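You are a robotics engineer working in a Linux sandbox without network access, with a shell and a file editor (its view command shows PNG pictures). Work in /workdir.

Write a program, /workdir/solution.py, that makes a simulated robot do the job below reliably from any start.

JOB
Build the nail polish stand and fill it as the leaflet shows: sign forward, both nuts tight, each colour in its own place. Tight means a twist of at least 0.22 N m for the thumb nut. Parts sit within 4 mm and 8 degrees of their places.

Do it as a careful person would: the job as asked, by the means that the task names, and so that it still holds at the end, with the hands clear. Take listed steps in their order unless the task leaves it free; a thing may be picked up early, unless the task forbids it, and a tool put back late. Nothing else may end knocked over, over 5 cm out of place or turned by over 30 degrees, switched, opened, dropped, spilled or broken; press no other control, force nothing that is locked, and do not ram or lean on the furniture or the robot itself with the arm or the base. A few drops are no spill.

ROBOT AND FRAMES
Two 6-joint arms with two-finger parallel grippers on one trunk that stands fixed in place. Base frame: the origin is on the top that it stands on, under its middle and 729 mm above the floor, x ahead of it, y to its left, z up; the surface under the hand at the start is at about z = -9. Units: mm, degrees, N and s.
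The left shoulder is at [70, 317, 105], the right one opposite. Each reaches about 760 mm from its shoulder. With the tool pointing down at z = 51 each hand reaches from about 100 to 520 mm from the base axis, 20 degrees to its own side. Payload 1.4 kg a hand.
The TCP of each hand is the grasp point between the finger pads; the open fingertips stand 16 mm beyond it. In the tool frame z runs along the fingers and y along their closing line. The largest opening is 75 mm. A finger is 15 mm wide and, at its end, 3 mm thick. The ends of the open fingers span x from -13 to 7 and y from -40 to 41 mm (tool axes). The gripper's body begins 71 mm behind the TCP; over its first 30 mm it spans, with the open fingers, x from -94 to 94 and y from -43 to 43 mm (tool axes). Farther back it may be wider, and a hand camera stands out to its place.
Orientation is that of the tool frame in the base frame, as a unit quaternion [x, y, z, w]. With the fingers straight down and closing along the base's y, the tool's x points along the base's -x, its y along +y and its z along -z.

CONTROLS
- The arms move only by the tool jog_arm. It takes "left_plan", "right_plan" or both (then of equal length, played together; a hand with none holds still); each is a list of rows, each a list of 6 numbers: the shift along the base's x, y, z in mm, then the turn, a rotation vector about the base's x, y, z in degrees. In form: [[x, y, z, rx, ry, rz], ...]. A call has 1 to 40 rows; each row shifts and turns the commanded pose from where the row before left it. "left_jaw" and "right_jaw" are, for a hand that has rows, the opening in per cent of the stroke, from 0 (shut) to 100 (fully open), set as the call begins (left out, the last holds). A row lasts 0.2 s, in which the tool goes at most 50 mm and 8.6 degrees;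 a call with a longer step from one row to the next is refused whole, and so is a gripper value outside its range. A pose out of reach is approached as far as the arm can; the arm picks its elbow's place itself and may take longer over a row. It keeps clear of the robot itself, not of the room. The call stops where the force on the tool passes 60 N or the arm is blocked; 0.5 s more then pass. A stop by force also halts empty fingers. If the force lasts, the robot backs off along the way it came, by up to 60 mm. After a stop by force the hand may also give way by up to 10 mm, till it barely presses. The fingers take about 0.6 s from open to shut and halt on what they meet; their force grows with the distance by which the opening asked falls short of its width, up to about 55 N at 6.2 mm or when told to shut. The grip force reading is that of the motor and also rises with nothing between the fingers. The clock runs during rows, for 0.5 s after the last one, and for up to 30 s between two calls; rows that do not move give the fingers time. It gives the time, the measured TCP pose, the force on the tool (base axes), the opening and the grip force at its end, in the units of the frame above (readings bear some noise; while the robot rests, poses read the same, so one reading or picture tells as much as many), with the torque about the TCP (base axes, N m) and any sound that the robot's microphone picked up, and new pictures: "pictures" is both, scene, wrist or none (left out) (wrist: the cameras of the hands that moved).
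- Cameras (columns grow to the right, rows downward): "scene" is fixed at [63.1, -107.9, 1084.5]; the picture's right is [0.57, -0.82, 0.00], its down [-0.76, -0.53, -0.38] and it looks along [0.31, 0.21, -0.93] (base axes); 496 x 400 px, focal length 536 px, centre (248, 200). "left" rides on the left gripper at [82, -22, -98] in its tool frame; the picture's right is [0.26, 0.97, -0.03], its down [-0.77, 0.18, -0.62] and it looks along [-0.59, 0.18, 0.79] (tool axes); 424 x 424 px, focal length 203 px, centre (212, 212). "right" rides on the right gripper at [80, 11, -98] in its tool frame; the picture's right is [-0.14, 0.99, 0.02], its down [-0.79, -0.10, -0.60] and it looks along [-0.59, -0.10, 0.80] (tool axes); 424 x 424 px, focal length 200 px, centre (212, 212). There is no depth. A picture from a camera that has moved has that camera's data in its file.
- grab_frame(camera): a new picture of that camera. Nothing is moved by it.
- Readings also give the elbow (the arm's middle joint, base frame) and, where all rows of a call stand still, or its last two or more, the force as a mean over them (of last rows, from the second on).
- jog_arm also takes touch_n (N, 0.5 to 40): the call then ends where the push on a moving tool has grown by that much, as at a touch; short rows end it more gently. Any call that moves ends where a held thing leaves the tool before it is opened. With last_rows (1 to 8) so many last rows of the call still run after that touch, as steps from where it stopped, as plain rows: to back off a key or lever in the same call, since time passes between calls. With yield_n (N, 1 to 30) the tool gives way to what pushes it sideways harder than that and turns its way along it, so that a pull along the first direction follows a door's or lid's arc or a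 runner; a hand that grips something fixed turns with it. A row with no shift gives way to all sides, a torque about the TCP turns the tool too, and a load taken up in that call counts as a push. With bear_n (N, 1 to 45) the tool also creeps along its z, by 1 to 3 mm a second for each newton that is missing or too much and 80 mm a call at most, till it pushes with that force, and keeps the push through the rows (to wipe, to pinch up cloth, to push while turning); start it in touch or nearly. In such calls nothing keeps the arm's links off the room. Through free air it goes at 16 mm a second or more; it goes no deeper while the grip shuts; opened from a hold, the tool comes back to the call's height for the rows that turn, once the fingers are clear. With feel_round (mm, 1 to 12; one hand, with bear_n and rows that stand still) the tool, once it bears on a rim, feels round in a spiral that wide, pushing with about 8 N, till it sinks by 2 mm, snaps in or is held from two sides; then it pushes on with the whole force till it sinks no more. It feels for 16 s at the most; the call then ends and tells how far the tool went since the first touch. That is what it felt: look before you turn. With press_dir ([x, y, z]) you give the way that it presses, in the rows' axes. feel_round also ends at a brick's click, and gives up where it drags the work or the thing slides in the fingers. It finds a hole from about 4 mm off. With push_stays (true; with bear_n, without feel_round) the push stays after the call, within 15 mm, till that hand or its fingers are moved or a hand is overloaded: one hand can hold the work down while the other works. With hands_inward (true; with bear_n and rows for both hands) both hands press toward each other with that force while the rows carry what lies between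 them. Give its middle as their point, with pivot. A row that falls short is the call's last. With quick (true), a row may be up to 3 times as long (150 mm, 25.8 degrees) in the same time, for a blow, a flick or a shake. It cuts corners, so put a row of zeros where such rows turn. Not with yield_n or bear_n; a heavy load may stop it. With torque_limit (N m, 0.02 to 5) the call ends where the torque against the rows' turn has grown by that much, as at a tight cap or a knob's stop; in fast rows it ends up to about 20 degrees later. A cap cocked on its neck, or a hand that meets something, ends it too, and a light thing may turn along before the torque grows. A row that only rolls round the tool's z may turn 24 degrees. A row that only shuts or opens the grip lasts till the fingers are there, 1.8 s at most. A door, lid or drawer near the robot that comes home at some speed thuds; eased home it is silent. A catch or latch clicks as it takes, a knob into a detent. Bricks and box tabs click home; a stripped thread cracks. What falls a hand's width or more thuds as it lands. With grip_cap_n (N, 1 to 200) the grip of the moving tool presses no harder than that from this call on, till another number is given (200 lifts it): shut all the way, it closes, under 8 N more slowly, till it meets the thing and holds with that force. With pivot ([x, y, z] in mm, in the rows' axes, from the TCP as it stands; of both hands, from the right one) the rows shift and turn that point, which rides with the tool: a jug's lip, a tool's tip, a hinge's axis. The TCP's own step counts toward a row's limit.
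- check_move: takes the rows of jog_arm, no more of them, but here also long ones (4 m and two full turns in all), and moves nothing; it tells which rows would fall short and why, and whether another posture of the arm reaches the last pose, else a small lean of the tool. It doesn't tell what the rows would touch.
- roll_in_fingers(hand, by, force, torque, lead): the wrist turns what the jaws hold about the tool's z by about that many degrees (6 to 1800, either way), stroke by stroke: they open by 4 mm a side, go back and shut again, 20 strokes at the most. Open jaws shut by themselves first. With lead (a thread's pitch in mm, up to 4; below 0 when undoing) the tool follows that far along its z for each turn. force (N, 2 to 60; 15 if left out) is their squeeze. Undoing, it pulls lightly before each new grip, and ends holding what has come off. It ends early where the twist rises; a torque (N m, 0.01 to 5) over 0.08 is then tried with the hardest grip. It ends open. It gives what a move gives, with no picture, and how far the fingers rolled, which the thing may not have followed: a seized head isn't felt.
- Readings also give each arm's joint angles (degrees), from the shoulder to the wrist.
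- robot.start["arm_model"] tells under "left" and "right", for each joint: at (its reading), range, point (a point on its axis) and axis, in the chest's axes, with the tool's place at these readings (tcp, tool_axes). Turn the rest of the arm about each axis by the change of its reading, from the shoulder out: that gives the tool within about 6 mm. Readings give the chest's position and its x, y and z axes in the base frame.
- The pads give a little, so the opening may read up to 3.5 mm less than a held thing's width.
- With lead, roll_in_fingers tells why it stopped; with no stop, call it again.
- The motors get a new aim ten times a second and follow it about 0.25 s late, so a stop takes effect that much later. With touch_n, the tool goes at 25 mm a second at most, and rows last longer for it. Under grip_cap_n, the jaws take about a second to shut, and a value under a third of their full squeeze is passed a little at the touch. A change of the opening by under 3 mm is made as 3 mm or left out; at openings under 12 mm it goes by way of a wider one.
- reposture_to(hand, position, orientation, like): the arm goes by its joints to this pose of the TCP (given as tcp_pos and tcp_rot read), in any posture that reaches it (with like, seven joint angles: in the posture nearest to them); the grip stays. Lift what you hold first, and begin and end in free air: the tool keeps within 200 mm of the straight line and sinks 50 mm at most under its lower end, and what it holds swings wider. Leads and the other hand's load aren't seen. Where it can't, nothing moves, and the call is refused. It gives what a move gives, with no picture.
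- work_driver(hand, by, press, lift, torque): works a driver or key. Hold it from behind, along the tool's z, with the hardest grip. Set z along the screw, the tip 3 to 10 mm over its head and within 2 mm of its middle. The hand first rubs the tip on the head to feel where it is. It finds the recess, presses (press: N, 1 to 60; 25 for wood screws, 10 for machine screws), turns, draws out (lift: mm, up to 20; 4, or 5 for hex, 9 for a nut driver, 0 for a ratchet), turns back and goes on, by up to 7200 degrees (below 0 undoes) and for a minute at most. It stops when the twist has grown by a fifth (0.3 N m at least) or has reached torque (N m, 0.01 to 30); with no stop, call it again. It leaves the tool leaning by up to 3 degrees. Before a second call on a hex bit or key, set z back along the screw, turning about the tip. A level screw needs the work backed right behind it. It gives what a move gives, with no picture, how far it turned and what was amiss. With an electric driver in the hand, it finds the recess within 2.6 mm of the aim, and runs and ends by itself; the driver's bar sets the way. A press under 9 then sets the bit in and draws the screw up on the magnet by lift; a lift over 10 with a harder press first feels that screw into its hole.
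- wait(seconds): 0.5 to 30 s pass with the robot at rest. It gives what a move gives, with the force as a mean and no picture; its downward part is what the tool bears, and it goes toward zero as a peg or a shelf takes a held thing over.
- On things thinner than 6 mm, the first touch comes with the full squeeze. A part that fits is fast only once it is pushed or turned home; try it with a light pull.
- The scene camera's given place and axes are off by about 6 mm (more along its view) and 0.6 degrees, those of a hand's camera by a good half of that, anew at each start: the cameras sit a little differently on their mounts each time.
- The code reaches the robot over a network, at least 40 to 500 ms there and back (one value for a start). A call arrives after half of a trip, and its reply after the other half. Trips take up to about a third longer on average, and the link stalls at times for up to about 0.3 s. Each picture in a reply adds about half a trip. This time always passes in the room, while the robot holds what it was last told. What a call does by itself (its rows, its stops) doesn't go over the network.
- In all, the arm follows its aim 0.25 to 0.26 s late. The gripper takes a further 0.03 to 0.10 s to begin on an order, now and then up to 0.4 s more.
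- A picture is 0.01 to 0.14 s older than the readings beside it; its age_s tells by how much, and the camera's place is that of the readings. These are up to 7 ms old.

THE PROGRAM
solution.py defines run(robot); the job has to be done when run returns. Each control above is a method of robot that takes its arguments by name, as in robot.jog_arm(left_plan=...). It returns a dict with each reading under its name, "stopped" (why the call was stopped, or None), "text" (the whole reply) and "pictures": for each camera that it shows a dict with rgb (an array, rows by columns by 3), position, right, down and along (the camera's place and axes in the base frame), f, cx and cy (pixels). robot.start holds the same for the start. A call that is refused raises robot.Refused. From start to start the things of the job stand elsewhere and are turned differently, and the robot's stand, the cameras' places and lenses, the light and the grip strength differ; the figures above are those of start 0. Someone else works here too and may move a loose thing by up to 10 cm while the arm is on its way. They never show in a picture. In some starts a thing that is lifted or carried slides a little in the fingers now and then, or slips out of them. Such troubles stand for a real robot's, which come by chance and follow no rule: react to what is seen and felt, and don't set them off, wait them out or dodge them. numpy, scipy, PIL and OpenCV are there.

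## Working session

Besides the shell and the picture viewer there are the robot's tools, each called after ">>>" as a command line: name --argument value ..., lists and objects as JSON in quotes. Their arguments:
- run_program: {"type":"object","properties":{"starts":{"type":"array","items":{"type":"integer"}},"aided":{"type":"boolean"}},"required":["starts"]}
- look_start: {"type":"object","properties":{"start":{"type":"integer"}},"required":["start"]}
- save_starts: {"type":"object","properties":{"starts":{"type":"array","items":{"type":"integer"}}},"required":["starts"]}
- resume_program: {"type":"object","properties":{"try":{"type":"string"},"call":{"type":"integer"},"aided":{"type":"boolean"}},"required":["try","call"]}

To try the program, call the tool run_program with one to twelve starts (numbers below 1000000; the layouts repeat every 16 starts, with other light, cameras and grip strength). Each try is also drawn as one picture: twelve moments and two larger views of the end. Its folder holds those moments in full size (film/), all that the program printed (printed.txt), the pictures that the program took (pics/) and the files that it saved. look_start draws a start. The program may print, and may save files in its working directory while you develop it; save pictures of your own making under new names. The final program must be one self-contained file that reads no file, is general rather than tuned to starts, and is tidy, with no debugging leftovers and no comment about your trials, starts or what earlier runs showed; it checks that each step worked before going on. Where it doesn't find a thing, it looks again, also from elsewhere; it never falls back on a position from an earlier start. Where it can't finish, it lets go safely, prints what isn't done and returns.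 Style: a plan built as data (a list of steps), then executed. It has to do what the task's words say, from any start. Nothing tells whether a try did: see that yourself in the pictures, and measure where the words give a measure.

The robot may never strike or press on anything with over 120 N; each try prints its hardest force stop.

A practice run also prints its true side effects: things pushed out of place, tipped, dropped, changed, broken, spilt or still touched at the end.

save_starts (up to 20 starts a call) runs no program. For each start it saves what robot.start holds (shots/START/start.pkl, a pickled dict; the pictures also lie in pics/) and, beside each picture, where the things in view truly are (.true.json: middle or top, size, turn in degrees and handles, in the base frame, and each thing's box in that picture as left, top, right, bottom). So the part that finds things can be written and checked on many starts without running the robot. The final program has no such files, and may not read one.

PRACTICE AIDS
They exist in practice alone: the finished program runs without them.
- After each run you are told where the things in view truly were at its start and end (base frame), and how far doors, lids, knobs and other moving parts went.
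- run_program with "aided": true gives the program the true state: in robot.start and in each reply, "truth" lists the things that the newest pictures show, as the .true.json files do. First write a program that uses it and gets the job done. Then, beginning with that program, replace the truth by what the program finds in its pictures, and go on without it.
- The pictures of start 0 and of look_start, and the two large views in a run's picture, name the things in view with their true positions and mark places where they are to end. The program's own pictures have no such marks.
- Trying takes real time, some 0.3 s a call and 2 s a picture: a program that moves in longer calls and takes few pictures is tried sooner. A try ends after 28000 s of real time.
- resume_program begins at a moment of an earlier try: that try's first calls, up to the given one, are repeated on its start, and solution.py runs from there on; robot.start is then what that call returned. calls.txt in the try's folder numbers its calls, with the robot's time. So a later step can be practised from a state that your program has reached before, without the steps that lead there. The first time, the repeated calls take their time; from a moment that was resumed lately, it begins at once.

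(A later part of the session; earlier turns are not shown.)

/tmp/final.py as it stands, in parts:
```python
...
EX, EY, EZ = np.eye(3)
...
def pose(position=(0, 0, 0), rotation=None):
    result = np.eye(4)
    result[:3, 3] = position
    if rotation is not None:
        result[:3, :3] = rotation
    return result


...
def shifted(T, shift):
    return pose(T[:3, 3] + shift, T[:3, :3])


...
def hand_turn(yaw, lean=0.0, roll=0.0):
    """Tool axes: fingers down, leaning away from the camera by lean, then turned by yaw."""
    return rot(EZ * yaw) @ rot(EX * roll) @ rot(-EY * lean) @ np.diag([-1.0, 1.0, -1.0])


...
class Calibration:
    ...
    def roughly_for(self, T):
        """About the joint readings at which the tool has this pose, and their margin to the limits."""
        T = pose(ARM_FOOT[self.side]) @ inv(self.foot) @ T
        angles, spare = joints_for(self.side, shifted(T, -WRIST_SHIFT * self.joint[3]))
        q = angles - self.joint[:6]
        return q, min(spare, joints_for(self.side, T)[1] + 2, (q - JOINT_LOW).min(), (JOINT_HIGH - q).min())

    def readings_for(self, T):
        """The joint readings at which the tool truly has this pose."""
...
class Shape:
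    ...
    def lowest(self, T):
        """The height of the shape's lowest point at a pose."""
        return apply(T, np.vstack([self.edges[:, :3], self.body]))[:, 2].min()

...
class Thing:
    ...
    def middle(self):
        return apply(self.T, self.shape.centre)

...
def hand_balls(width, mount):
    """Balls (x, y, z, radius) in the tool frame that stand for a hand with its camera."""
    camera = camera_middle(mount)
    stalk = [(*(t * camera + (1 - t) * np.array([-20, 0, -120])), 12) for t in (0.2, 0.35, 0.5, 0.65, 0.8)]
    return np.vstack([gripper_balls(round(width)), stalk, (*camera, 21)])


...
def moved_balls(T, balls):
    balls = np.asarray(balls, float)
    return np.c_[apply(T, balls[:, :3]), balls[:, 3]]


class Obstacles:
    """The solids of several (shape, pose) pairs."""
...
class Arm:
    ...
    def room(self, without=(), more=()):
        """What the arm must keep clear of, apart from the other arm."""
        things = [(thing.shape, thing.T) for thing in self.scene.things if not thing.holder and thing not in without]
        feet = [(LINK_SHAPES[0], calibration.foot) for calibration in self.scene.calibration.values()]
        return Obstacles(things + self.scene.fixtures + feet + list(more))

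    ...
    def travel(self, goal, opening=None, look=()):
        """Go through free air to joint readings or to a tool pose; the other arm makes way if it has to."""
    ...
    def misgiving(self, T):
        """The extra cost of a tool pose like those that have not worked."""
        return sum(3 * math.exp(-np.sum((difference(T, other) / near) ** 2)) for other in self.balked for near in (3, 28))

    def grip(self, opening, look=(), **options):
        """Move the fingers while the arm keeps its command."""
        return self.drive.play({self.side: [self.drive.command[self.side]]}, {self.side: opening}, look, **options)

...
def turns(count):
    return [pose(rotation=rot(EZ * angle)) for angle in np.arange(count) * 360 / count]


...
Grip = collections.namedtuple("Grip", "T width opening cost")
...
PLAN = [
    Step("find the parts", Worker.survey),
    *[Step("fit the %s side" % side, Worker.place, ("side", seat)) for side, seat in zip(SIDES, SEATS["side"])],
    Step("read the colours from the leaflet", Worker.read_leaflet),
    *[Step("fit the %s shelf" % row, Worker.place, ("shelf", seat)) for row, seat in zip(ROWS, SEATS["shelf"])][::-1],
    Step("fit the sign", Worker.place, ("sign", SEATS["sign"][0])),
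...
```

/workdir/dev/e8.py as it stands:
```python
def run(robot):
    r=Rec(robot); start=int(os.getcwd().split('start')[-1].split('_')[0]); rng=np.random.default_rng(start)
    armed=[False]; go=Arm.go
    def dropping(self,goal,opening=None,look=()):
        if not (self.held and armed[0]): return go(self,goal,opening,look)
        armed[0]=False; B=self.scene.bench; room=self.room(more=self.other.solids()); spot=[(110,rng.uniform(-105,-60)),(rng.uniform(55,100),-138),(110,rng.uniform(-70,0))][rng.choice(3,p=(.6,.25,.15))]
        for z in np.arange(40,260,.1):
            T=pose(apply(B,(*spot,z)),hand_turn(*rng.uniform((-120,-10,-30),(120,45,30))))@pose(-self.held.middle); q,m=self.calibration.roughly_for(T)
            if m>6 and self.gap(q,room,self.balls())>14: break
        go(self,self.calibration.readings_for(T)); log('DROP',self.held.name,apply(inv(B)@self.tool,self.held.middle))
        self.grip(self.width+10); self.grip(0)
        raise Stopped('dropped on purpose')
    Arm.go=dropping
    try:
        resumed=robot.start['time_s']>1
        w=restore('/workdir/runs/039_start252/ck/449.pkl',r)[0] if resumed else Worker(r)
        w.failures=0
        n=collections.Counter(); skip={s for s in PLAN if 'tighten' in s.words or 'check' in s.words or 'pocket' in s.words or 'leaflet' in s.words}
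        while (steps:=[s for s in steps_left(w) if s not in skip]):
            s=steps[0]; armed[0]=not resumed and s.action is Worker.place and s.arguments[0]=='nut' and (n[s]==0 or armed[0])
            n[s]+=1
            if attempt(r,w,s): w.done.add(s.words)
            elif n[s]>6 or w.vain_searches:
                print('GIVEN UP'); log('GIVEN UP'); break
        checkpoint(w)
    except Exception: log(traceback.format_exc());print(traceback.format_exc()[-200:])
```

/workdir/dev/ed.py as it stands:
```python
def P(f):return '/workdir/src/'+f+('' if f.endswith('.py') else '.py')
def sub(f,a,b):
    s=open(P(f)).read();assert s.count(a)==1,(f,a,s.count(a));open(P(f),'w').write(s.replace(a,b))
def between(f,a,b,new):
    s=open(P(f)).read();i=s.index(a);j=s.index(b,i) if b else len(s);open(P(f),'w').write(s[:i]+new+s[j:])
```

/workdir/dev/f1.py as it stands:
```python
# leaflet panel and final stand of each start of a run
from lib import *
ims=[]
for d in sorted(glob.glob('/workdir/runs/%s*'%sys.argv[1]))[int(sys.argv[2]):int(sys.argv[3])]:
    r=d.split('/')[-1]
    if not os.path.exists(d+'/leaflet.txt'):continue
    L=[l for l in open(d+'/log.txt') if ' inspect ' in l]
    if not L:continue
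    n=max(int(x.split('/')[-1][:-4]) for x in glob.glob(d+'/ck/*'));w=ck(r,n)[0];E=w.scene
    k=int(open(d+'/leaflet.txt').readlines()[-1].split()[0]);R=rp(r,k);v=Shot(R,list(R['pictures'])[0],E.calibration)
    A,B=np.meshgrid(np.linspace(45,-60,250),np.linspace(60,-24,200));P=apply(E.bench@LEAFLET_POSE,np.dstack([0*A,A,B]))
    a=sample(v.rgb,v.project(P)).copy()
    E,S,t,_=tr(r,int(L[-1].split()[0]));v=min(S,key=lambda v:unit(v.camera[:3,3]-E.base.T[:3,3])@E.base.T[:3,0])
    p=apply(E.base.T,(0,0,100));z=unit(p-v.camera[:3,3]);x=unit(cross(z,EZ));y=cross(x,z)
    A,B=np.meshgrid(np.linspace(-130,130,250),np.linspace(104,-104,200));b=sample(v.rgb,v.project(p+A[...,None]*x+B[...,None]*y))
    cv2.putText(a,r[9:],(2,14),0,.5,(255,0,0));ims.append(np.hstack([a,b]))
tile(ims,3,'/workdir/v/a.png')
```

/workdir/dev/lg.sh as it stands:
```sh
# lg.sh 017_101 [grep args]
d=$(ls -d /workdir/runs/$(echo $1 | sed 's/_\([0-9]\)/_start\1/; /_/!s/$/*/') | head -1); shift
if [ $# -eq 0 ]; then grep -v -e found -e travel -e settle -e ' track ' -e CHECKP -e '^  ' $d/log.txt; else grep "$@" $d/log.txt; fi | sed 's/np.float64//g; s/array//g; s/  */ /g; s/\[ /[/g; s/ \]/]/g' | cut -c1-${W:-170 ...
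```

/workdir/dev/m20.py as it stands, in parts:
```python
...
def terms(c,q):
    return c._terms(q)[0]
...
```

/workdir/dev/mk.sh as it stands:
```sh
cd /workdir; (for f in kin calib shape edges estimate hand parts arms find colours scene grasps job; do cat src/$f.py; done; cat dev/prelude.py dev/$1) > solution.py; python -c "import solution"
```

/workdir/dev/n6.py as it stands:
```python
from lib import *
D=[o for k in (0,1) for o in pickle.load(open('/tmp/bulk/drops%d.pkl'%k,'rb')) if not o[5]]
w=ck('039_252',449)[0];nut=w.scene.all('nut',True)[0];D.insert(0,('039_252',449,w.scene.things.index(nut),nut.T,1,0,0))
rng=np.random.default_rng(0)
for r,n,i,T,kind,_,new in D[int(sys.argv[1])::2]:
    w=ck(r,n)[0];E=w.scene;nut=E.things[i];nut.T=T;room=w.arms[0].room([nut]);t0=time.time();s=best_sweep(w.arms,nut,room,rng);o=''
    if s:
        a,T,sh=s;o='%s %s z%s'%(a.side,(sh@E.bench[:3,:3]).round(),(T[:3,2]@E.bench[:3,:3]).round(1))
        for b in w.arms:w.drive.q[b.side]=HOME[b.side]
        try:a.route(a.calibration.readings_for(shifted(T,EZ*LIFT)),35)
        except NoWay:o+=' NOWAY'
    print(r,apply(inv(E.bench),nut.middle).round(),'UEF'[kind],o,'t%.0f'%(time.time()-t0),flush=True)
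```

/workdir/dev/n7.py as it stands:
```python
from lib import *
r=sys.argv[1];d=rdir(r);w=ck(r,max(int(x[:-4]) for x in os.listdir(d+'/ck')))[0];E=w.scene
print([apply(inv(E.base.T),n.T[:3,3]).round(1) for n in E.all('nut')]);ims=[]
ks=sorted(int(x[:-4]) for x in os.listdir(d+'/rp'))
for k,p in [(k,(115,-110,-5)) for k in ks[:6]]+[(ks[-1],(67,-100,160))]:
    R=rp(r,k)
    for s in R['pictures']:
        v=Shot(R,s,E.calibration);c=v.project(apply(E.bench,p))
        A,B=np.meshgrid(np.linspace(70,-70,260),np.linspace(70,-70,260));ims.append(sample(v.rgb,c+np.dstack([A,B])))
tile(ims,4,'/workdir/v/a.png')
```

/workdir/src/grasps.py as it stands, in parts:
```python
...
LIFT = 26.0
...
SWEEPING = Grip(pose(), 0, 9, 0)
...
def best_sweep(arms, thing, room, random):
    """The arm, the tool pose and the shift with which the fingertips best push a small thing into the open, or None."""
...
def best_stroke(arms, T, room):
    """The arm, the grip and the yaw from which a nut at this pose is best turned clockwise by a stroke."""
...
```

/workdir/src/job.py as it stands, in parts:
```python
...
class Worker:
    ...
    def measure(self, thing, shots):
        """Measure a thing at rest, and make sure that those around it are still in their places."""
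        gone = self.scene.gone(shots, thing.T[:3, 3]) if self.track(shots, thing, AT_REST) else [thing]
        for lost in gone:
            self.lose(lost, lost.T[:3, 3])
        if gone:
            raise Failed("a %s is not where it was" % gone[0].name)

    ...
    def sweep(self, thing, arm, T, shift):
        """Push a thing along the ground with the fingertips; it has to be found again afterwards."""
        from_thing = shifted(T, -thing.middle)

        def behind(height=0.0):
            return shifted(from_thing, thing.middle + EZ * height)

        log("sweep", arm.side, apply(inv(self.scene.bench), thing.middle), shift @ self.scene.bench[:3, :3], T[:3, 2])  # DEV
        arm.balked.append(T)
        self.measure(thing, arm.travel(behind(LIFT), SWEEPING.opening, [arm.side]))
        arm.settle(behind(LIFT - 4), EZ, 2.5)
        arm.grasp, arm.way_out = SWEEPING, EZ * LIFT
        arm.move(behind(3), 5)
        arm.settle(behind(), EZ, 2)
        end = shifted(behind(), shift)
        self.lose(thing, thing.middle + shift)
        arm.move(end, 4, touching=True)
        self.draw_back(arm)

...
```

>>> run_program --starts '[241,244,246,247,248,250,253]' --aided true

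```text
start 241: the program ran to its end; ended at 874 s after 359 calls; force stops 0; side effects: none; picture: runs/041_start241/film.png
truly, at the start (base frame, mm): stepped side middle [454.0, 74.0, 86.0], turned -3.0 degrees; stepped side middle [499.0, 85.0, 86.0], turned -1.0 degrees; polish shelf middle [280.0, -342.0, 19.0], turned 87.0 degrees; polish shelf middle [345.0, -339.0, 19.0], turned 85.0 degrees; polish shelf middle [420.0, -359.0, 19.0], turned -100.0 degrees; header sign middle [498.0, -334.0, 35.0], turned -92.0 degrees; display polish bottle middle [325.0, 376.0, 38.0], turned 25.0 degrees; display polish bottle middle [510.0, 189.0, 38.0], turned 59.0 degrees; display polish bottle middle [419.0, 401.0, 38.0], turned 88.0 degrees; display polish bottle middle [506.0, 398.0, 38.0], turned -159.0 degrees; display polish bottle middle [523.0, 327.0, 38.0], turned 104.0 degrees; display polish bottle middle [240.0, 385.0, 38.0], turned -114.0 degrees; display polish bottle middle [452.0, 221.0, 38.0], turned 69.0 degrees; display polish bottle middle [437.0, 331.0, 38.0], turned 110.0 degrees; display polish bottle middle [313.0, 326.0, 38.0], turned 169.0 degrees; display polish bottle middle [424.0, 261.0, 38.0], turned 107.0 degrees
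truly, at the end (base frame, mm): stepped side middle [323.0, 194.0, 102.0], turned -93.0 degrees; stepped side middle [313.0, -6.0, 102.0], turned -93.0 degrees; polish shelf middle [265.0, 96.0, 51.0], turned -93.0 degrees; polish shelf middle [309.0, 94.0, 76.0], turned -93.0 degrees; polish shelf middle [353.0, 91.0, 101.0], turned 87.0 degrees; header sign middle [385.0, 91.0, 187.0], turned -93.0 degrees; display polish bottle middle [325.0, 376.0, 38.0], turned 25.0 degrees; display polish bottle middle [510.0, 189.0, 38.0], turned 59.0 degrees; display polish bottle middle [419.0, 401.0, 38.0], turned 88.0 degrees; display polish bottle middle [506.0, 398.0, 38.0], turned -159.0 degrees; display polish bottle middle [523.0, 327.0, 38.0], turned 104.0 degrees; display polish bottle middle [240.0, 385.0, 38.0], turned -114.0 degrees; display polish bottle middle [452.0, 221.0, 38.0], turned 69.0 degrees; display polish bottle middle [437.0, 331.0, 38.0], turned 110.0 degrees; display polish bottle middle [313.0, 326.0, 38.0], turned 169.0 degrees; display polish bottle middle [424.0, 261.0, 38.0], turned 107.0 degrees
Trying to put on the left nut: dropped on purpose.
Trying to put on the right nut: dropped on purpose.

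start 244: the program ran to its end; ended at 965 s after 385 calls; force stops 0; side effects: none; picture: runs/041_start244/film.png
truly, at the start (base frame, mm): stepped side middle [489.0, 43.0, 85.0], turned -12.0 degrees; stepped side middle [534.0, 53.0, 85.0], turned -7.0 degrees; polish shelf middle [271.0, -344.0, 19.0], turned 83.0 degrees; polish shelf middle [344.0, -353.0, 19.0], turned 83.0 degrees; polish shelf middle [421.0, -350.0, 19.0], turned 88.0 degrees; header sign middle [476.0, -392.0, 34.0], turned 85.0 degrees; display polish bottle middle [485.0, 181.0, 38.0], turned -102.0 degrees; display polish bottle middle [356.0, 398.0, 38.0], turned 111.0 degrees; display polish bottle middle [480.0, 338.0, 38.0], turned 117.0 degrees; display polish bottle middle [327.0, 312.0, 38.0], turned -161.0 degrees; display polish bottle middle [487.0, 380.0, 38.0], turned 25.0 degrees; display polish bottle middle [562.0, 261.0, 38.0], turned -157.0 degrees; display polish bottle middle [519.0, 159.0, 38.0], turned 104.0 degrees; display polish bottle middle [466.0, 274.0, 38.0], turned -105.0 degrees; display polish bottle middle [406.0, 242.0, 38.0], turned 33.0 degrees; display polish bottle middle [540.0, 196.0, 38.0], turned -137.0 degrees
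truly, at the end (base frame, mm): stepped side middle [349.0, 188.0, 101.0], turned -97.0 degrees; stepped side middle [326.0, -11.0, 101.0], turned -97.0 degrees; polish shelf middle [286.0, 95.0, 51.0], turned -97.0 degrees; polish shelf middle [329.0, 89.0, 76.0], turned -97.0 degrees; polish shelf middle [373.0, 84.0, 101.0], turned -97.0 degrees; header sign middle [404.0, 81.0, 186.0], turned -97.0 degrees; display polish bottle middle [485.0, 181.0, 38.0], turned -102.0 degrees; display polish bottle middle [356.0, 398.0, 38.0], turned 111.0 degrees; display polish bottle middle [480.0, 338.0, 38.0], turned 117.0 degrees; display polish bottle middle [327.0, 312.0, 38.0], turned -161.0 degrees; display polish bottle middle [487.0, 380.0, 38.0], turned 25.0 degrees; display polish bottle middle [562.0, 261.0, 38.0], turned -157.0 degrees; display polish bottle middle [519.0, 159.0, 38.0], turned 104.0 degrees; display polish bottle middle [466.0, 274.0, 38.0], turned -105.0 degrees; display polish bottle middle [406.0, 242.0, 38.0], turned 33.0 degrees; display polish bottle middle [540.0, 196.0, 38.0], turned -137.0 degrees
Trying to put on the left nut: dropped on purpose.
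Trying to put on the right nut: dropped on purpose.
Trying to put on the right nut: no grip brings the nut to its place.
Trying to put on the right nut: no grip brings the nut to its place.
Trying to put on the right nut: no grip brings the nut to its place.
Trying to put on the right nut: no grip brings the nut to its place.
Trying to put on the right nut: no grip brings the nut to its place.
Trying to put on the right nut: no grip brings the nut to its place.
GIVEN UP

start 246: the program ran to its end; ended at 856 s after 384 calls; force stops 0; side effects: none; picture: runs/041_start246/film.png
truly, at the start (base frame, mm): stepped side middle [409.0, 164.0, 86.0], turned 5.0 degrees; stepped side middle [475.0, 170.0, 86.0], turned 5.0 degrees; polish shelf middle [295.0, -288.0, 19.0], turned 104.0 degrees; polish shelf middle [369.0, -267.0, 19.0], turned 95.0 degrees; polish shelf middle [445.0, -274.0, 19.0], turned 88.0 degrees; header sign middle [503.0, -283.0, 35.0], turned 85.0 degrees; display polish bottle middle [435.0, 480.0, 38.0], turned -116.0 degrees; display polish bottle middle [447.0, 397.0, 38.0], turned -122.0 degrees; display polish bottle middle [253.0, 410.0, 38.0], turned -98.0 degrees; display polish bottle middle [181.0, 334.0, 38.0], turned -96.0 degrees; display polish bottle middle [403.0, 286.0, 38.0], turned 113.0 degrees; display polish bottle middle [374.0, 487.0, 38.0], turned -142.0 degrees; display polish bottle middle [434.0, 344.0, 38.0], turned 162.0 degrees; display polish bottle middle [340.0, 324.0, 38.0], turned 46.0 degrees; display polish bottle middle [166.0, 472.0, 38.0], turned 122.0 degrees; display polish bottle middle [337.0, 401.0, 38.0], turned -56.0 degrees
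truly, at the end (base frame, mm): stepped side middle [262.0, 263.0, 102.0], turned -85.0 degrees; stepped side middle [280.0, 64.0, 102.0], turned -85.0 degrees; polish shelf middle [218.0, 159.0, 51.0], turned -85.0 degrees; polish shelf middle [262.0, 163.0, 76.0], turned 95.0 degrees; polish shelf middle [305.0, 166.0, 101.0], turned -85.0 degrees; header sign middle [337.0, 169.0, 187.0], turned -85.0 degrees; display polish bottle middle [435.0, 480.0, 38.0], turned -116.0 degrees; display polish bottle middle [447.0, 397.0, 38.0], turned -122.0 degrees; display polish bottle middle [253.0, 410.0, 38.0], turned -98.0 degrees; display polish bottle middle [403.0, 286.0, 38.0], turned 113.0 degrees; display polish bottle middle [374.0, 487.0, 38.0], turned -142.0 degrees; display polish bottle middle [434.0, 344.0, 38.0], turned 162.0 degrees; display polish bottle middle [340.0, 324.0, 38.0], turned 46.0 degrees; display polish bottle middle [166.0, 472.0, 38.0], turned 122.0 degrees; display polish bottle middle [337.0, 401.0, 38.0], turned -56.0 degrees; display polish bottle middle [282.0, 341.0, 38.0], turned -172.0 degrees
Trying to put on the left nut: dropped on purpose.
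Trying to put on the right nut: dropped on purpose.
Trying to put on the right nut: no grip brings the nut to its place.

start 247: the program ran to its end; ended at 2197 s after 778 calls; force stops 0; side effects: none; picture: runs/041_start247/film.png
truly, at the start (base frame, mm): stepped side middle [423.0, 140.0, 93.0], turned -5.0 degrees; stepped side middle [470.0, 154.0, 93.0], turned -7.0 degrees; polish shelf middle [226.0, -282.0, 27.0], turned 77.0 degrees; polish shelf middle [302.0, -294.0, 27.0], turned 84.0 degrees; polish shelf middle [381.0, -293.0, 27.0], turned 86.0 degrees; header sign middle [450.0, -272.0, 42.0], turned 78.0 degrees; display polish bottle middle [345.0, 392.0, 46.0], turned 16.0 degrees; display polish bottle middle [245.0, 492.0, 46.0], turned 138.0 degrees; display polish bottle middle [353.0, 334.0, 46.0], turned -81.0 degrees; display polish bottle middle [482.0, 464.0, 46.0], turned 150.0 degrees; display polish bottle middle [250.0, 398.0, 46.0], turned -115.0 degrees; display polish bottle middle [442.0, 240.0, 46.0], turned 179.0 degrees; display polish bottle middle [503.0, 328.0, 46.0], turned -134.0 degrees; display polish bottle middle [273.0, 455.0, 46.0], turned 72.0 degrees; display polish bottle middle [430.0, 448.0, 46.0], turned -86.0 degrees; display polish bottle middle [381.0, 435.0, 46.0], turned -146.0 degrees
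truly, at the end (base frame, mm): stepped side middle [296.0, 265.0, 109.0], turned -95.0 degrees; stepped side middle [279.0, 66.0, 109.0], turned -95.0 degrees; polish shelf middle [278.0, 167.0, 84.0], turned 85.0 degrees; polish shelf middle [234.0, 170.0, 59.0], turned 85.0 degrees; polish shelf middle [323.0, 162.0, 109.0], turned 85.0 degrees; header sign middle [354.0, 161.0, 194.0], turned -95.0 degrees; display polish bottle middle [345.0, 392.0, 46.0], turned 16.0 degrees; display polish bottle middle [245.0, 492.0, 46.0], turned 138.0 degrees; display polish bottle middle [353.0, 334.0, 46.0], turned -81.0 degrees; display polish bottle middle [482.0, 464.0, 46.0], turned 150.0 degrees; display polish bottle middle [250.0, 398.0, 46.0], turned -115.0 degrees; display polish bottle middle [442.0, 240.0, 46.0], turned 179.0 degrees; display polish bottle middle [503.0, 328.0, 46.0], turned -134.0 degrees; display polish bottle middle [273.0, 455.0, 46.0], turned 72.0 degrees; display polish bottle middle [430.0, 448.0, 46.0], turned -86.0 degrees; display polish bottle middle [381.0, 435.0, 46.0], turned -146.0 degrees
Trying to put on the left nut: dropped on purpose.
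Trying to put on the right nut: no grip brings the nut to its place.
Trying to put on the right nut: dropped on purpose.
Trying to put on the right nut: no grip brings the nut to its place.
Trying to put on the right nut: no grip brings the nut to its place.
Trying to put on the right nut: no grip brings the nut to its place.
Trying to put on the right nut: no grip brings the nut to its place.
Trying to put on the right nut: no grip brings the nut to its place.
GIVEN UP

start 248: the program ran to its end; ended at 772 s after 337 calls; force stops 0; side effects: none; picture: runs/041_start248/film.png
truly, at the start (base frame, mm): stepped side middle [421.0, 150.0, 85.0], turned -1.0 degrees; stepped side middle [483.0, 149.0, 85.0], turned -1.0 degrees; polish shelf middle [237.0, -279.0, 19.0], turned 74.0 degrees; polish shelf middle [337.0, -274.0, 19.0], turned 89.0 degrees; polish shelf middle [394.0, -293.0, 19.0], turned 91.0 degrees; header sign middle [468.0, -285.0, 34.0], turned 80.0 degrees; display polish bottle middle [246.0, 488.0, 38.0], turned 130.0 degrees; display polish bottle middle [487.0, 393.0, 38.0], turned -66.0 degrees; display polish bottle middle [345.0, 313.0, 38.0], turned 124.0 degrees; display polish bottle middle [200.0, 422.0, 38.0], turned 64.0 degrees; display polish bottle middle [454.0, 287.0, 38.0], turned -163.0 degrees; display polish bottle middle [195.0, 491.0, 38.0], turned -39.0 degrees; display polish bottle middle [190.0, 361.0, 38.0], turned 54.0 degrees; display polish bottle middle [370.0, 380.0, 38.0], turned 12.0 degrees; display polish bottle middle [477.0, 462.0, 38.0], turned 137.0 degrees; display polish bottle middle [440.0, 360.0, 38.0], turned 10.0 degrees
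truly, at the end (base frame, mm): stepped side middle [286.0, 264.0, 101.0], turned -91.0 degrees; stepped side middle [283.0, 64.0, 101.0], turned -91.0 degrees; polish shelf middle [231.0, 165.0, 51.0], turned 89.0 degrees; polish shelf middle [319.0, 164.0, 101.0], turned 89.0 degrees; polish shelf middle [275.0, 164.0, 76.0], turned 89.0 degrees; header sign middle [351.0, 163.0, 186.0], turned -91.0 degrees; display polish bottle middle [246.0, 488.0, 38.0], turned 130.0 degrees; display polish bottle middle [487.0, 393.0, 38.0], turned -66.0 degrees; display polish bottle middle [345.0, 313.0, 38.0], turned 124.0 degrees; display polish bottle middle [200.0, 422.0, 38.0], turned 64.0 degrees; display polish bottle middle [454.0, 287.0, 38.0], turned -163.0 degrees; display polish bottle middle [195.0, 491.0, 38.0], turned -39.0 degrees; display polish bottle middle [190.0, 361.0, 38.0], turned 54.0 degrees; display polish bottle middle [370.0, 380.0, 38.0], turned 12.0 degrees; display polish bottle middle [477.0, 462.0, 38.0], turned 137.0 degrees; display polish bottle middle [440.0, 360.0, 38.0], turned 10.0 degrees
Trying to put on the left nut: dropped on purpose.
Trying to put on the right nut: dropped on purpose.

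start 250: the program ran to its end; ended at 730 s after 333 calls; force stops 0; side effects: none; picture: runs/041_start250/film.png
truly, at the start (base frame, mm): stepped side middle [465.0, 76.0, 88.0], turned 0.0 degrees; stepped side middle [492.0, 93.0, 88.0], turned -4.0 degrees; polish shelf middle [276.0, -322.0, 22.0], turned 87.0 degrees; polish shelf middle [340.0, -327.0, 22.0], turned 87.0 degrees; polish shelf middle [408.0, -347.0, 22.0], turned 86.0 degrees; header sign middle [462.0, -345.0, 37.0], turned 87.0 degrees; display polish bottle middle [436.0, 205.0, 41.0], turned -27.0 degrees; display polish bottle middle [339.0, 283.0, 41.0], turned 15.0 degrees; display polish bottle middle [508.0, 341.0, 41.0], turned -57.0 degrees; display polish bottle middle [251.0, 313.0, 41.0], turned -75.0 degrees; display polish bottle middle [425.0, 286.0, 41.0], turned 165.0 degrees; display polish bottle middle [277.0, 517.0, 7.0], turned 177.0 degrees; display polish bottle middle [438.0, 359.0, 41.0], turned 173.0 degrees; display polish bottle middle [359.0, 421.0, 41.0], turned -173.0 degrees; display polish bottle middle [535.0, 509.0, 7.0], turned 179.0 degrees; display polish bottle middle [361.0, 354.0, 41.0], turned 13.0 degrees
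truly, at the end (base frame, mm): stepped side middle [318.0, 213.0, 104.0], turned -93.0 degrees; stepped side middle [307.0, 13.0, 104.0], turned -93.0 degrees; polish shelf middle [260.0, 116.0, 53.0], turned -93.0 degrees; polish shelf middle [304.0, 114.0, 78.0], turned -93.0 degrees; polish shelf middle [348.0, 111.0, 103.0], turned 87.0 degrees; header sign middle [379.0, 110.0, 189.0], turned -93.0 degrees; display polish bottle middle [436.0, 205.0, 41.0], turned -27.0 degrees; display polish bottle middle [339.0, 283.0, 41.0], turned 15.0 degrees; display polish bottle middle [508.0, 341.0, 41.0], turned -57.0 degrees; display polish bottle middle [251.0, 313.0, 41.0], turned -75.0 degrees; display polish bottle middle [425.0, 286.0, 41.0], turned 165.0 degrees; display polish bottle middle [277.0, 517.0, 7.0], turned 177.0 degrees; display polish bottle middle [438.0, 359.0, 41.0], turned 173.0 degrees; display polish bottle middle [359.0, 421.0, 41.0], turned -173.0 degrees; display polish bottle middle [535.0, 509.0, 7.0], turned 179.0 degrees; display polish bottle middle [361.0, 354.0, 41.0], turned 13.0 degrees
Trying to put on the left nut: dropped on purpose.

start 253: the program ran to its end; ended at 822 s after 396 calls; force stops 0; side effects: none; picture: runs/041_start253/film.png
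truly, at the start (base frame, mm): stepped side middle [388.0, 262.0, 92.0], turned 14.0 degrees; stepped side middle [456.0, 280.0, 92.0], turned 14.0 degrees; polish shelf middle [343.0, -194.0, 26.0], turned 104.0 degrees; polish shelf middle [418.0, -169.0, 26.0], turned 104.0 degrees; polish shelf middle [479.0, -170.0, 26.0], turned 101.0 degrees; header sign middle [558.0, -151.0, 41.0], turned 90.0 degrees; display polish bottle middle [342.0, 449.0, 45.0], turned 128.0 degrees; display polish bottle middle [263.0, 501.0, 45.0], turned -147.0 degrees; display polish bottle middle [187.0, 492.0, 45.0], turned -34.0 degrees; display polish bottle middle [412.0, 375.0, 45.0], turned 147.0 degrees; display polish bottle middle [210.0, 421.0, 45.0], turned 54.0 degrees; display polish bottle middle [290.0, 657.0, 12.0], turned 16.0 degrees; display polish bottle middle [253.0, 417.0, 45.0], turned 69.0 degrees; display polish bottle middle [240.0, 558.0, 45.0], turned 20.0 degrees; display polish bottle middle [122.0, 395.0, 45.0], turned -65.0 degrees; display polish bottle middle [155.0, 540.0, 45.0], turned -176.0 degrees
truly, at the end (base frame, mm): stepped side middle [228.0, 337.0, 108.0], turned -76.0 degrees; stepped side middle [277.0, 143.0, 108.0], turned -76.0 degrees; polish shelf middle [201.0, 227.0, 58.0], turned 104.0 degrees; polish shelf middle [244.0, 237.0, 83.0], turned 105.0 degrees; polish shelf middle [287.0, 249.0, 108.0], turned 104.0 degrees; header sign middle [317.0, 256.0, 193.0], turned -76.0 degrees; display polish bottle middle [342.0, 449.0, 45.0], turned 128.0 degrees; display polish bottle middle [263.0, 501.0, 45.0], turned -147.0 degrees; display polish bottle middle [388.0, 436.0, 45.0], turned -21.0 degrees; display polish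 bottle middle [187.0, 492.0, 45.0], turned -34.0 degrees; display polish bottle middle [412.0, 375.0, 45.0], turned 147.0 degrees; display polish bottle middle [210.0, 421.0, 45.0], turned 54.0 degrees; display polish bottle middle [290.0, 657.0, 12.0], turned 16.0 degrees; display polish bottle middle [253.0, 417.0, 45.0], turned 69.0 degrees; display polish bottle middle [240.0, 558.0, 45.0], turned 20.0 degrees; display polish bottle middle [122.0, 395.0, 45.0], turned -65.0 degrees
Trying to put on the left nut: dropped on purpose.
Trying to put on the right nut: dropped on purpose.
```

```bash
cd /workdir; rm -rf runs/041_*/pics; for s in 241 244 246 247 248 250 253; do echo "== $s"; awk '/put on the left nut/{p=1} p' runs/041_start$s/log.txt | grep -E "DROP|found|sweep" | sed -E 's/([0-9]\.[0-9])[0-9]/\1/g; s/ +/ /g' | cut -c1-120; done
```

```text
== 241
235 551 DROP nut [107.5 -91.8 134.1]
255 607 found nut [ 131.9 -112.6 -1.7] [ 0. -0. -1.] 0.7
295 710 DROP nut [ 66.8 -136.9 39.6]
318 773 found nut [ 65.3 -132.7 -1.7] [ 0. 0.0 -1. ] 0.8
== 244
211 440 DROP nut [ 73.9 -139.4 65.3]
232 499 found nut [ 77.4 -133.0 -16.4 ] [-0.0 -0. 1. ] 0.8
268 570 DROP nut [110.1 -10.4 185.5]
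289 621 found nut [114.6 -11.6 -16.0] [-0. 0.0 1. ] 0.7
289 621 sweep left [114.8 -11.8 -9.0] [ -0.5 -52.7 -0. ] [-0.1 -0.3 -0.9]
336 765 found nut [114.8 -56.5 -15.8 ] [-0. -0. 1.] 0.8
336 765 sweep left [115.2 -56.6 -8.6] [ 5.1 -42.8 0. ] [-0.0 -0.1 -0.9]
367 866 found nut [115.3 -84.2 -16.3] [ 0. -0. 1.] 0.7
== 246
204 415 DROP nut [ 68.9 -139.4 40.3]
226 475 found nut [ 72.3 -134.4 -16.3] [-0. -0. 1.] 0.8
263 549 DROP nut [ 56.5 -136.7 39.2]
287 615 found nut [ 54.6 -126.0 -4.6] [-0.2 -0.9 0.0] 0.8
287 615 sweep left [ 51.8 -132.5 -4.6 ] [61.5 -5.7 0. ] [ 0.3 0.4 -0.8]
335 757 found nut [ 101.2 -136.0 -4.9] [-0.8 -0.5 -0.0] 0.8
== 247
231 499 DROP nut [108.6 -69.1 75.1]
250 552 found nut [103.5 -70.4 -16. ] [-0.0 0. 1. ] 0.7
274 605 sweep left [103.9 -70.5 -8.9 ] [ -1.9 -50.9 -0. ] [-0.2 -0.0 -0.9]
305 708 found nut [ 101.8 -111.5 -16.3] [ 0.0 -0. 1. ] 0.8
317 740 DROP nut [108.0 -16.0 200.0]
425 1030 found nut [118.9 36.9 -13.0] [-0.4 0.0 0.8] 0.8
425 1030 sweep left [115.6 38.4 -6.8] [ -1.3 -35.8 -0. ] [-0.1 -0.0 -0.9]
660 1818 found nut [118.1 22.4 -12.3] [-0.4 -0.3 0.8] 0.7
660 1818 sweep left [115.5 21.3 -6.5] [ -1.6 -44.4 -0. ] [ 0.0 0.5 -0.8]
690 1911 found nut [115.6 -2.3 -15.9] [-0.0 -0.0 1. ] 0.7
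690 1911 sweep left [115.7 -0.6 -8.9] [ -1.6 -45.3 -0. ] [-0.0 0.2 -0.9]
733 2035 found nut [113.9 -35.1 -15.7] [-0.0 -0.0 1. ] 0.8
733 2035 sweep left [114.1 -33.4 -8.6] [ -3.3 -90.4 -0. ] [-0.1 -0.2 -0.9]
766 2142 found nut [ 108.6 -114.7 -4.3] [0.3 0.9 0. ] 0.6
766 2142 sweep left [ 111.4 -106.2 -4.2] [ 7.9 -84.9 -0. ] [-0.3 -0.3 -0.8]
== 248
230 510 DROP nut [ 86.0 -139.9 46.1]
252 575 found nut [ 90.7 -134.3 -15.8] [-0. -0. 1.] 0.8
290 662 DROP nut [ 82.2 -138.3 41.0]
314 728 found nut [ 74.5 -139.9 -15.9] [0. 0. 1.] 0.8
== 250
246 540 DROP nut [113.7 -95.9 121.8]
266 586 found nut [ 107.9 -111.9 -16.2] [0. 0.0 1. ] 0.8
== 253
267 541 DROP nut [ 83.8 -139.0 36.3]
287 594 found nut [ 82.0 -132.0 -16.3] [ 0. -0.0 1. ] 0.8
331 680 DROP nut [ 68.5 -138.9 40.6]
353 734 found nut [ 40.6 -173.5 -2.1] [ 0.0 -0. -1. ] 0.8
```

```bash
cd /workdir/dev; python - <<'E'
from ed import *
between('grasps','def best_sweep(','def best_stroke(','''def best_sweep(arms, thing, room, random):
    """The arm, the tool pose and the shift with which the fingertips best push a small thing into the open, or None."""
    itself, outline = Obstacles([(thing.shape, thing.T)]), moved_balls(thing.T, thing.shape.balls())[:, :3]
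    spot, exits, choices = np.r_[thing.middle[:2], thing.shape.lowest(thing.T) + 8], [], [(0, None)]

    def clear(shift, radius):
        return room.gap(np.r_[spot + shift + EZ * (radius - 5), radius][None]) > 0

    def cost(terms, arm):
        (way, far), (run_up, length, *angles) = exits[int(terms[0])], terms[1:]
        T = pose(spot + way * (((outline - spot) @ way).min() - run_up), hand_turn(*angles)) @ pose((0, 0, -16))
        shift, balls = way * (min(length, far) + run_up), hand_balls(SWEEPING.opening, arm.calibration.mount)
        tools = [shifted(T, step) for step in (*np.linspace(0 * shift, shift, 5), EZ * LIFT, shift + EZ * LIFT)]
        gap = min(5, 2 * itself.gap(moved_balls(T, balls)), *(arm.calibration.roughly_for(tool)[1] - 3 for tool in tools[::2]))
        if gap > 0:
            gap = min(gap, *(room.gap(moved_balls(tool, balls)) - 2 for tool in tools))
        if gap <= 0:
            return -gap
        merit = gap ** 0.5 * min(length / far, 1) / (far + 50) / (1 + arm.misgiving(T))
        if merit > choices[-1][0]:
            if min(arm.gap(arm.calibration.readings_for(tool), room, balls[-1:]) for tool in tools) < 3:
                return 0
            choices.append((merit, (arm, T, shift)))
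        return -merit

    for way in (turn[:3, 0] for turn in turns(48)):
        free = itertools.takewhile(lambda far: clear(way * far, 8), range(5, 300, 5))
        exits += [(way, far) for far in free if clear(way * far, 80)][:1]
    for arm in arms if exits and not clear(0, 80) else ():
        bounds = ((0, len(exits) - 0.01), (8, 25), (20, 120), (-180, 180), (-30, 55), (-45, 45))
        optimize.differential_evolution(cost, bounds, (arm,), maxiter=50, polish=False, seed=random)
    return choices[-1][1]


''')
E
sed -i "s/^rng=np.random.default_rng(0)/w=ck('041_244',max(int(x[:-4]) for x in os.listdir(rdir('041_244')+'\/ck')))[0];nut=w.scene.all('nut',True)[0];D.insert(0,('041_244',Rec.calls,w.scene.things.index(nut),nut.T,0,0,0))\nrng=np.random.default_rng(0)/" n6.py
(python n6.py 0 > /tmp/o0 2>&1 & python n6.py 1 > /tmp/o1 2>&1; wait); cat /tmp/o0 /tmp/o1
```

```text
041_244 [116. -84.  -9.] U right [ 24. -94.   0.] z[-0.2  0.6 -0.8] t12
039_241 [104.   9.  -9.] F left [   7. -131.   -0.] z[-0.1 -0.1 -1. ] t11
039_244 [159. -94.  -5.] E right [ -9. -61.  -0.] z[ 0.   0.3 -0.9] t12
039_246 [103.  65.  -9.] F left [   5. -129.    0.] z[-0.2  0.  -1. ] t15
039_248 [118.  39.  -5.] E  t12
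039_248 [78. 79. 11.] E  t12
039_249 [88. 73.  7.] U  t11
039_250 [113. -85.  -9.] F right [ 18. -98.   0.] z[-0.2  0.4 -0.9] t10
039_251 [112. -92.  -5.] E right [ -7. -96.  -0.] z[-0.1  0.4 -0.9] t9
039_253 [107. 117.  -9.] F left [   1. -138.    0.] z[-0.2 -0.  -1. ] t11
039_252 [115. -86.  -4.] E left [  1. -30.   0.] z[ 0.  -0.2 -1. ] NOWAY t14
039_244 [48. 88. 98.] E left [  1. 129.   0.] z[ 0.3  0.  -1. ] NOWAY t16
039_246 [105.   2.  -5.] E left [   5. -134.    0.] z[-0.2  0.  -1. ] t14
039_246 [ 128. -139.   -5.] E left [ 13. -29.   0.] z[-0.  0. -1.] t10
039_248 [74. 74.  7.] F  t12
039_248 [  76. -137.   -9.] F right [79. -9.  0.] z[ 0.1  0.3 -1. ] t12
039_249 [163.   4.  -5.] E left [   7. -134.    0.] z[ 0. -0. -1.] t10
039_251 [ 14. -12.   7.] F  t10
039_253 [169.  54.  -5.] E left [  0. -67.   0.] z[ 0.3 -0.3 -0.9] t10
039_253 [ 88. 116.  11.] E left [ 42. -72.   0.] z[ 0.  -0.6 -0.8] t11
```

```bash
cd /workdir/dev; python - <<'E'
from ed import *
sub('job','''        self.measure(thing, arm.travel(behind(LIFT), SWEEPING.opening, [arm.side]))
''','''        arm.grip(SWEEPING.opening)
        self.measure(thing, arm.travel(behind(LIFT), look=[arm.side]))
''')
E
sed -i 's/EZ\*LIFT)),35)/EZ*LIFT)),9)/; s/D\[int(sys.argv\[1\])::2\]/D[int(sys.argv[1]):][:1]*3/' n6.py; (python n6.py 0 > /tmp/o0 2>&1 & python n6.py 1 > /tmp/o1 2>&1; wait); cat /tmp/o0 /tmp/o1; ls ../runs/041_start244/ck/ | sort -n | tail -2; sed -i 's#039_start252/ck/449#041_start244/ck/385#' e8.py; cd ..; sh dev/mk.sh e8.py
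```

```text
041_244 [116. -84.  -9.] U right [ 24. -94.   0.] z[-0.2  0.6 -0.8] t11
041_244 [116. -84.  -9.] U  t9
041_244 [116. -84.  -9.] U right [ 23. -90.   0.] z[-0.1  0.3 -1. ] t8
039_252 [115. -86.  -4.] E left [  1. -30.   0.] z[ 0.  -0.2 -1. ] NOWAY t13
039_252 [115. -86.  -4.] E left [   4. -103.    0.] z[-0.1 -0.4 -0.9] t9
039_252 [115. -86.  -4.] E left [  3. -79.   0.] z[-0.1 -0.4 -0.9] t9
369.pkl
385.pkl
```

>>> resume_program --try "041_start244" --call 385 --aided true

```text
start 244: the program ran to its end; ended at 1139 s after 71 calls; force stops 0; side effects: none; picture: runs/042_start244/film.png
truly, at the start (base frame, mm): stepped side middle [489.0, 43.0, 85.0], turned -12.0 degrees; stepped side middle [534.0, 53.0, 85.0], turned -7.0 degrees; polish shelf middle [271.0, -344.0, 19.0], turned 83.0 degrees; polish shelf middle [344.0, -353.0, 19.0], turned 83.0 degrees; polish shelf middle [421.0, -350.0, 19.0], turned 88.0 degrees; header sign middle [476.0, -392.0, 34.0], turned 85.0 degrees; display polish bottle middle [485.0, 181.0, 38.0], turned -102.0 degrees; display polish bottle middle [356.0, 398.0, 38.0], turned 111.0 degrees; display polish bottle middle [480.0, 338.0, 38.0], turned 117.0 degrees; display polish bottle middle [327.0, 312.0, 38.0], turned -161.0 degrees; display polish bottle middle [487.0, 380.0, 38.0], turned 25.0 degrees; display polish bottle middle [562.0, 261.0, 38.0], turned -157.0 degrees; display polish bottle middle [519.0, 159.0, 38.0], turned 104.0 degrees; display polish bottle middle [466.0, 274.0, 38.0], turned -105.0 degrees; display polish bottle middle [406.0, 242.0, 38.0], turned 33.0 degrees; display polish bottle middle [540.0, 196.0, 38.0], turned -137.0 degrees
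truly, at the end (base frame, mm): stepped side middle [349.0, 188.0, 101.0], turned -97.0 degrees; stepped side middle [325.0, -11.0, 101.0], turned -97.0 degrees; polish shelf middle [285.0, 95.0, 51.0], turned -97.0 degrees; polish shelf middle [328.0, 89.0, 76.0], turned -97.0 degrees; polish shelf middle [372.0, 84.0, 101.0], turned -97.0 degrees; header sign middle [404.0, 81.0, 186.0], turned -97.0 degrees; display polish bottle middle [485.0, 181.0, 38.0], turned -102.0 degrees; display polish bottle middle [356.0, 398.0, 38.0], turned 111.0 degrees; display polish bottle middle [480.0, 338.0, 38.0], turned 117.0 degrees; display polish bottle middle [327.0, 312.0, 38.0], turned -161.0 degrees; display polish bottle middle [487.0, 380.0, 38.0], turned 25.0 degrees; display polish bottle middle [562.0, 261.0, 38.0], turned -157.0 degrees; display polish bottle middle [519.0, 159.0, 38.0], turned 104.0 degrees; display polish bottle middle [466.0, 274.0, 38.0], turned -105.0 degrees; display polish bottle middle [406.0, 242.0, 38.0], turned 33.0 degrees; display polish bottle middle [540.0, 196.0, 38.0], turned -137.0 degrees
Trying to put on the right nut: no grip brings the nut to its place.
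Trying to put on the right nut: no grip brings the nut to its place.
```

```bash
cd /workdir; rm -rf runs/042_*/pics; sh dev/lg.sh 042_244 -E "STEP|FAILED|found|sweep|hop|>>" | cut -c1-200; cd dev; python n7.py 042_244; cd ..; echo ==251; sh dev/lg.sh 039_251 -E "." | awk '$1<75' | grep -E "STEP|FAILED|hops|peck|miss" | cut -c1-170 | head -30; echo == 253;  sh dev/lg.sh 039_253 -E "FAILED|found" | awk '$1>30' | cut -c1-150; cd dev; python f1.py 039 0 12
```

```text
385 0 STEP put on the right nut
385 0 FAILED no grip brings the nut to its place 
385 0 STEP put on the right nut
385 0 sweep right [115.67 -84.36 -9.21] [12.54 -104.34 0.] [-0.07 0.34 -0.94]
397 1014 FAILED no grip brings the nut to its place 
397 1014 STEP put on the right nut
429 1094 found nut [121.3 -167.82 -16.24] [0. -0.01 1.] 0.84
429 1094 hops [('left', (4.6), ([-5.5 , 0. , 19.53]), ([0.5 , 0. , -0.87]), ([67., -100., 157.]))]
[array([ 66.6, 100.3, 157. ]), array([  66.7, -101. ,  156.8])]
==251
0 0 STEP find the parts
26 50 STEP fit the left side
26 50 hops [('right', (3.3), ([22., 0., 50.]), ([0.64, 0. , -0.77]), ([0., -100., 0.])), ('left', (2.6), ([22., 0., 50.]), ([0.64, 0. , -0.77]), ([0., 100., 0.]))]
48 120 peck [-0.97 -0.35 -1.65] [0.18 -0.19 -0.19] [0. 0. 0. 0. 0. 0.] 4.00
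49 123 peck [-0.38 0.19 -1.59] [0.18 -0.27 0.29] [0.64 0.1 0. -0.03 0.04 0.12] 5.50
50 126 peck [0.64 0.45 -1.92] [0.34 -0.21 -0.07] [0.77 0. 0. -0.05 0.07 0.] 7.00
51 129 peck [-0.49 -0.23 -5.12] [0.38 0.04 0.08] [0.55 -0.09 0. -0.08 0.09 0.03] 8.50
== 253
51 146 found bottle [140.59 361.93 -15.28] [-0.27 0.96 0.01] 0.80
746 1411 FAILED a bottle is not where it was 
764 1459 found bottle [-35.74 -259.24 -16.54] [0. -0. 1.] 0.81
```

View /workdir/v/a.png

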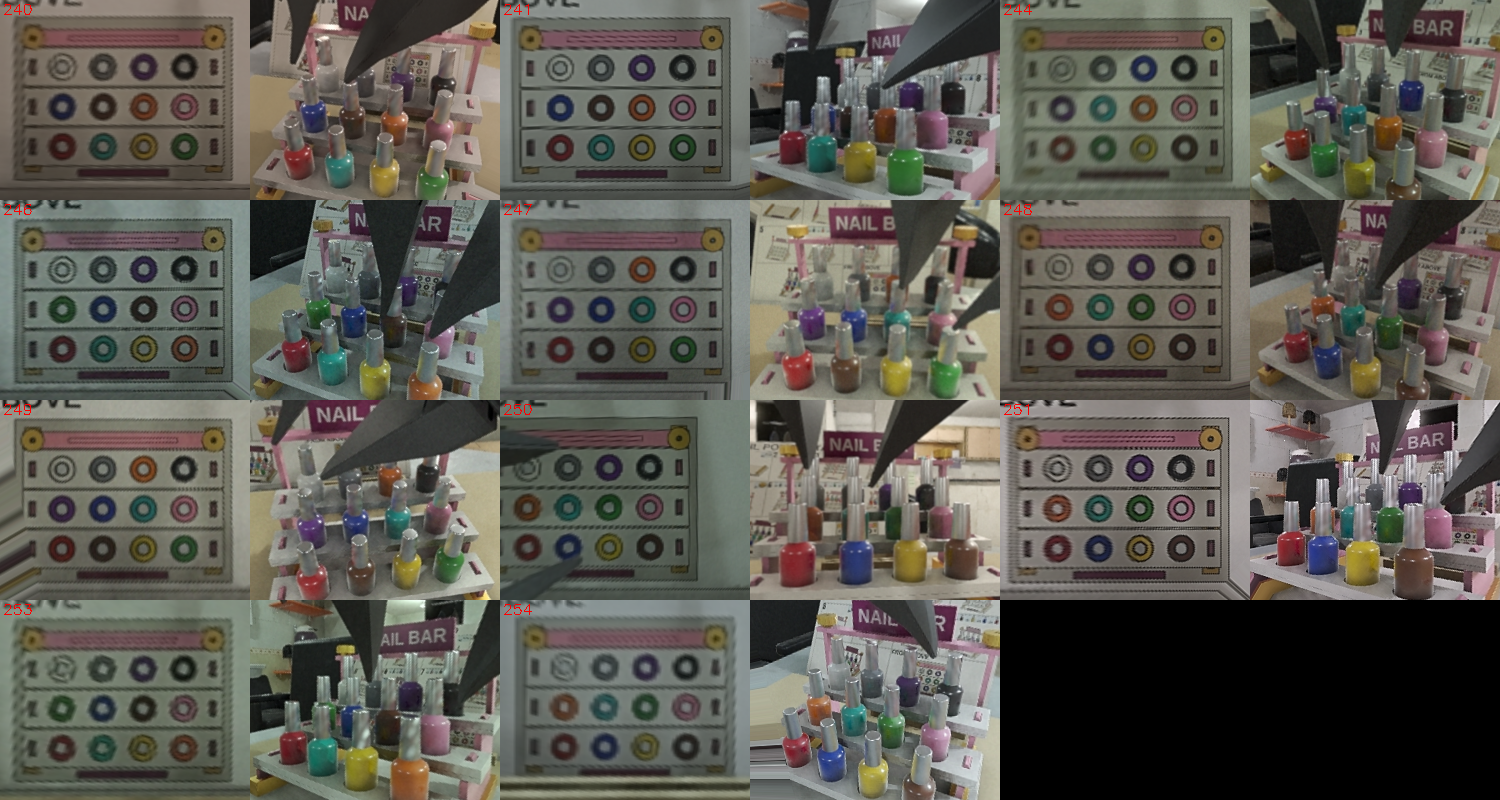

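```bash
cd /workdir/dev; python - <<'E'
from ed import *
between('grasps','    by_faces = [Grip(pose((0, 0, 7)','def bottle_grips','    return from_top + turning_over\n\n\n')
E
cd ..; head -3 src/kin.py; python - <<'E'
p='/workdir/src/kin.py';s=open(p).read()
if not s.startswith('"""'):
    open(p,'w').write('''"""Builds the nail polish stand and fills it as its leaflet shows.

The hand cameras first calibrate both arms and find the parts by fitting their edges. Then the steps of PLAN,
at the end of this file, are carried out in turn; each is checked by sight or touch, and tried again if it fails.
Units are mm, degrees, N and N m.
"""

'''+s)
E
python dev/final.py; python -c "import solution; print(len(solution.PLAN))"; grep -n -i -E "DEV|open\(|pickle|log\(\"|truth|trial|debug|start [0-9]" solution.py; grep -n "def best_sweep" -A36 solution.py | head -5; grep -n "def clear_around" -A42 solution.py; tar czf src_043.tgz src; cp solution.py /workdir/dev/final_043.py
```

```text
import collections
import contextlib
import functools
undefined set() lines 2778 longest 136
26
2113:def best_sweep(arms, thing, room, random):
2114-    """The arm, the tool pose and the shift with which the fingertips best push a small thing into the open, or None."""
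2115-    itself, outline = Obstacles([(thing.shape, thing.T)]), moved_balls(thing.T, thing.shape.balls())[:, :3]
2116-    spot, exits, choices = np.r_[thing.middle[:2], thing.shape.lowest(thing.T) + 8], [], [(0, None)]
2117-
2677:    def clear_around(self, thing):
2678-        """Move aside a bottle that keeps the hands from a thing, or else push the thing into the open."""
2679-        def can_take(without):
2680-            station = Station(thing, thing.T, self.arms[0].room([thing, *without]))
2681-            return any(station.hold(arm, grip).cost < np.inf for arm in self.arms for grip in station.grips)
2682-
2683-        near = sorted((bottle for bottle in self.scene.all("bottle") if bottle is not thing),
2684-                      key=lambda bottle: np.linalg.norm(bottle.middle - thing.middle) + 100 * bool(bottle.seat))
2685-        count = 0 if thing.holder else next((count for count in range(8) if can_take(near[:count])), 0)
2686-        for bottle in near[:count][::-1]:
2687-            if hop := self.hop_aside(bottle, Station(bottle, bottle.T, self.arms[0].room([bottle])), thing.middle):
2688-                bottle.seat = None
2689-                self.take(bottle, hop)
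2690-                return self.set_down(bottle, hop)
2691-        if thing.name in ("nut", "bottle") and not thing.holder and apply(inv(self.scene.bench), thing.middle)[2] < 15:
2692-            if sweep := best_sweep(self.arms, thing, self.arms[0].room([thing]), self.random):
2693-                self.sweep(thing, *sweep)
2694-
2695-    def sweep(self, thing, arm, T, shift):
2696-        """Push a thing along the ground with the fingertips; it has to be found again afterwards."""
2697-        from_thing = shifted(T, -thing.middle)
2698-
2699-        def behind(height=0.0):
2700-            return shifted(from_thing, thing.middle + EZ * height)
2701-
2702-        arm.balked.append(T)
2703-        arm.grip(SWEEPING.opening)
2704-        self.measure(thing, arm.travel(behind(LIFT), look=[arm.side]))
2705-        arm.settle(behind(LIFT - 4), EZ, 2.5)
2706-        arm.grasp, arm.way_out = SWEEPING, EZ * LIFT
2707-        arm.move(behind(3), 5)
2708-        arm.settle(behind(), EZ, 2)
2709-        end = shifted(behind(), shift)
2710-        self.lose(thing, thing.middle + shift)
2711-        arm.move(end, 4, touching=True)
2712-        self.draw_back(arm)
2713-
2714-    def stand_clear(self):
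2715-        for arm in self.arms:
2716-            if arm.held:
2717-                self.set_back(arm)
2718-        for arm in sorted(self.arms, key=lambda arm: -arm.tool[2, 3]):
2719-            arm.go_home()
```

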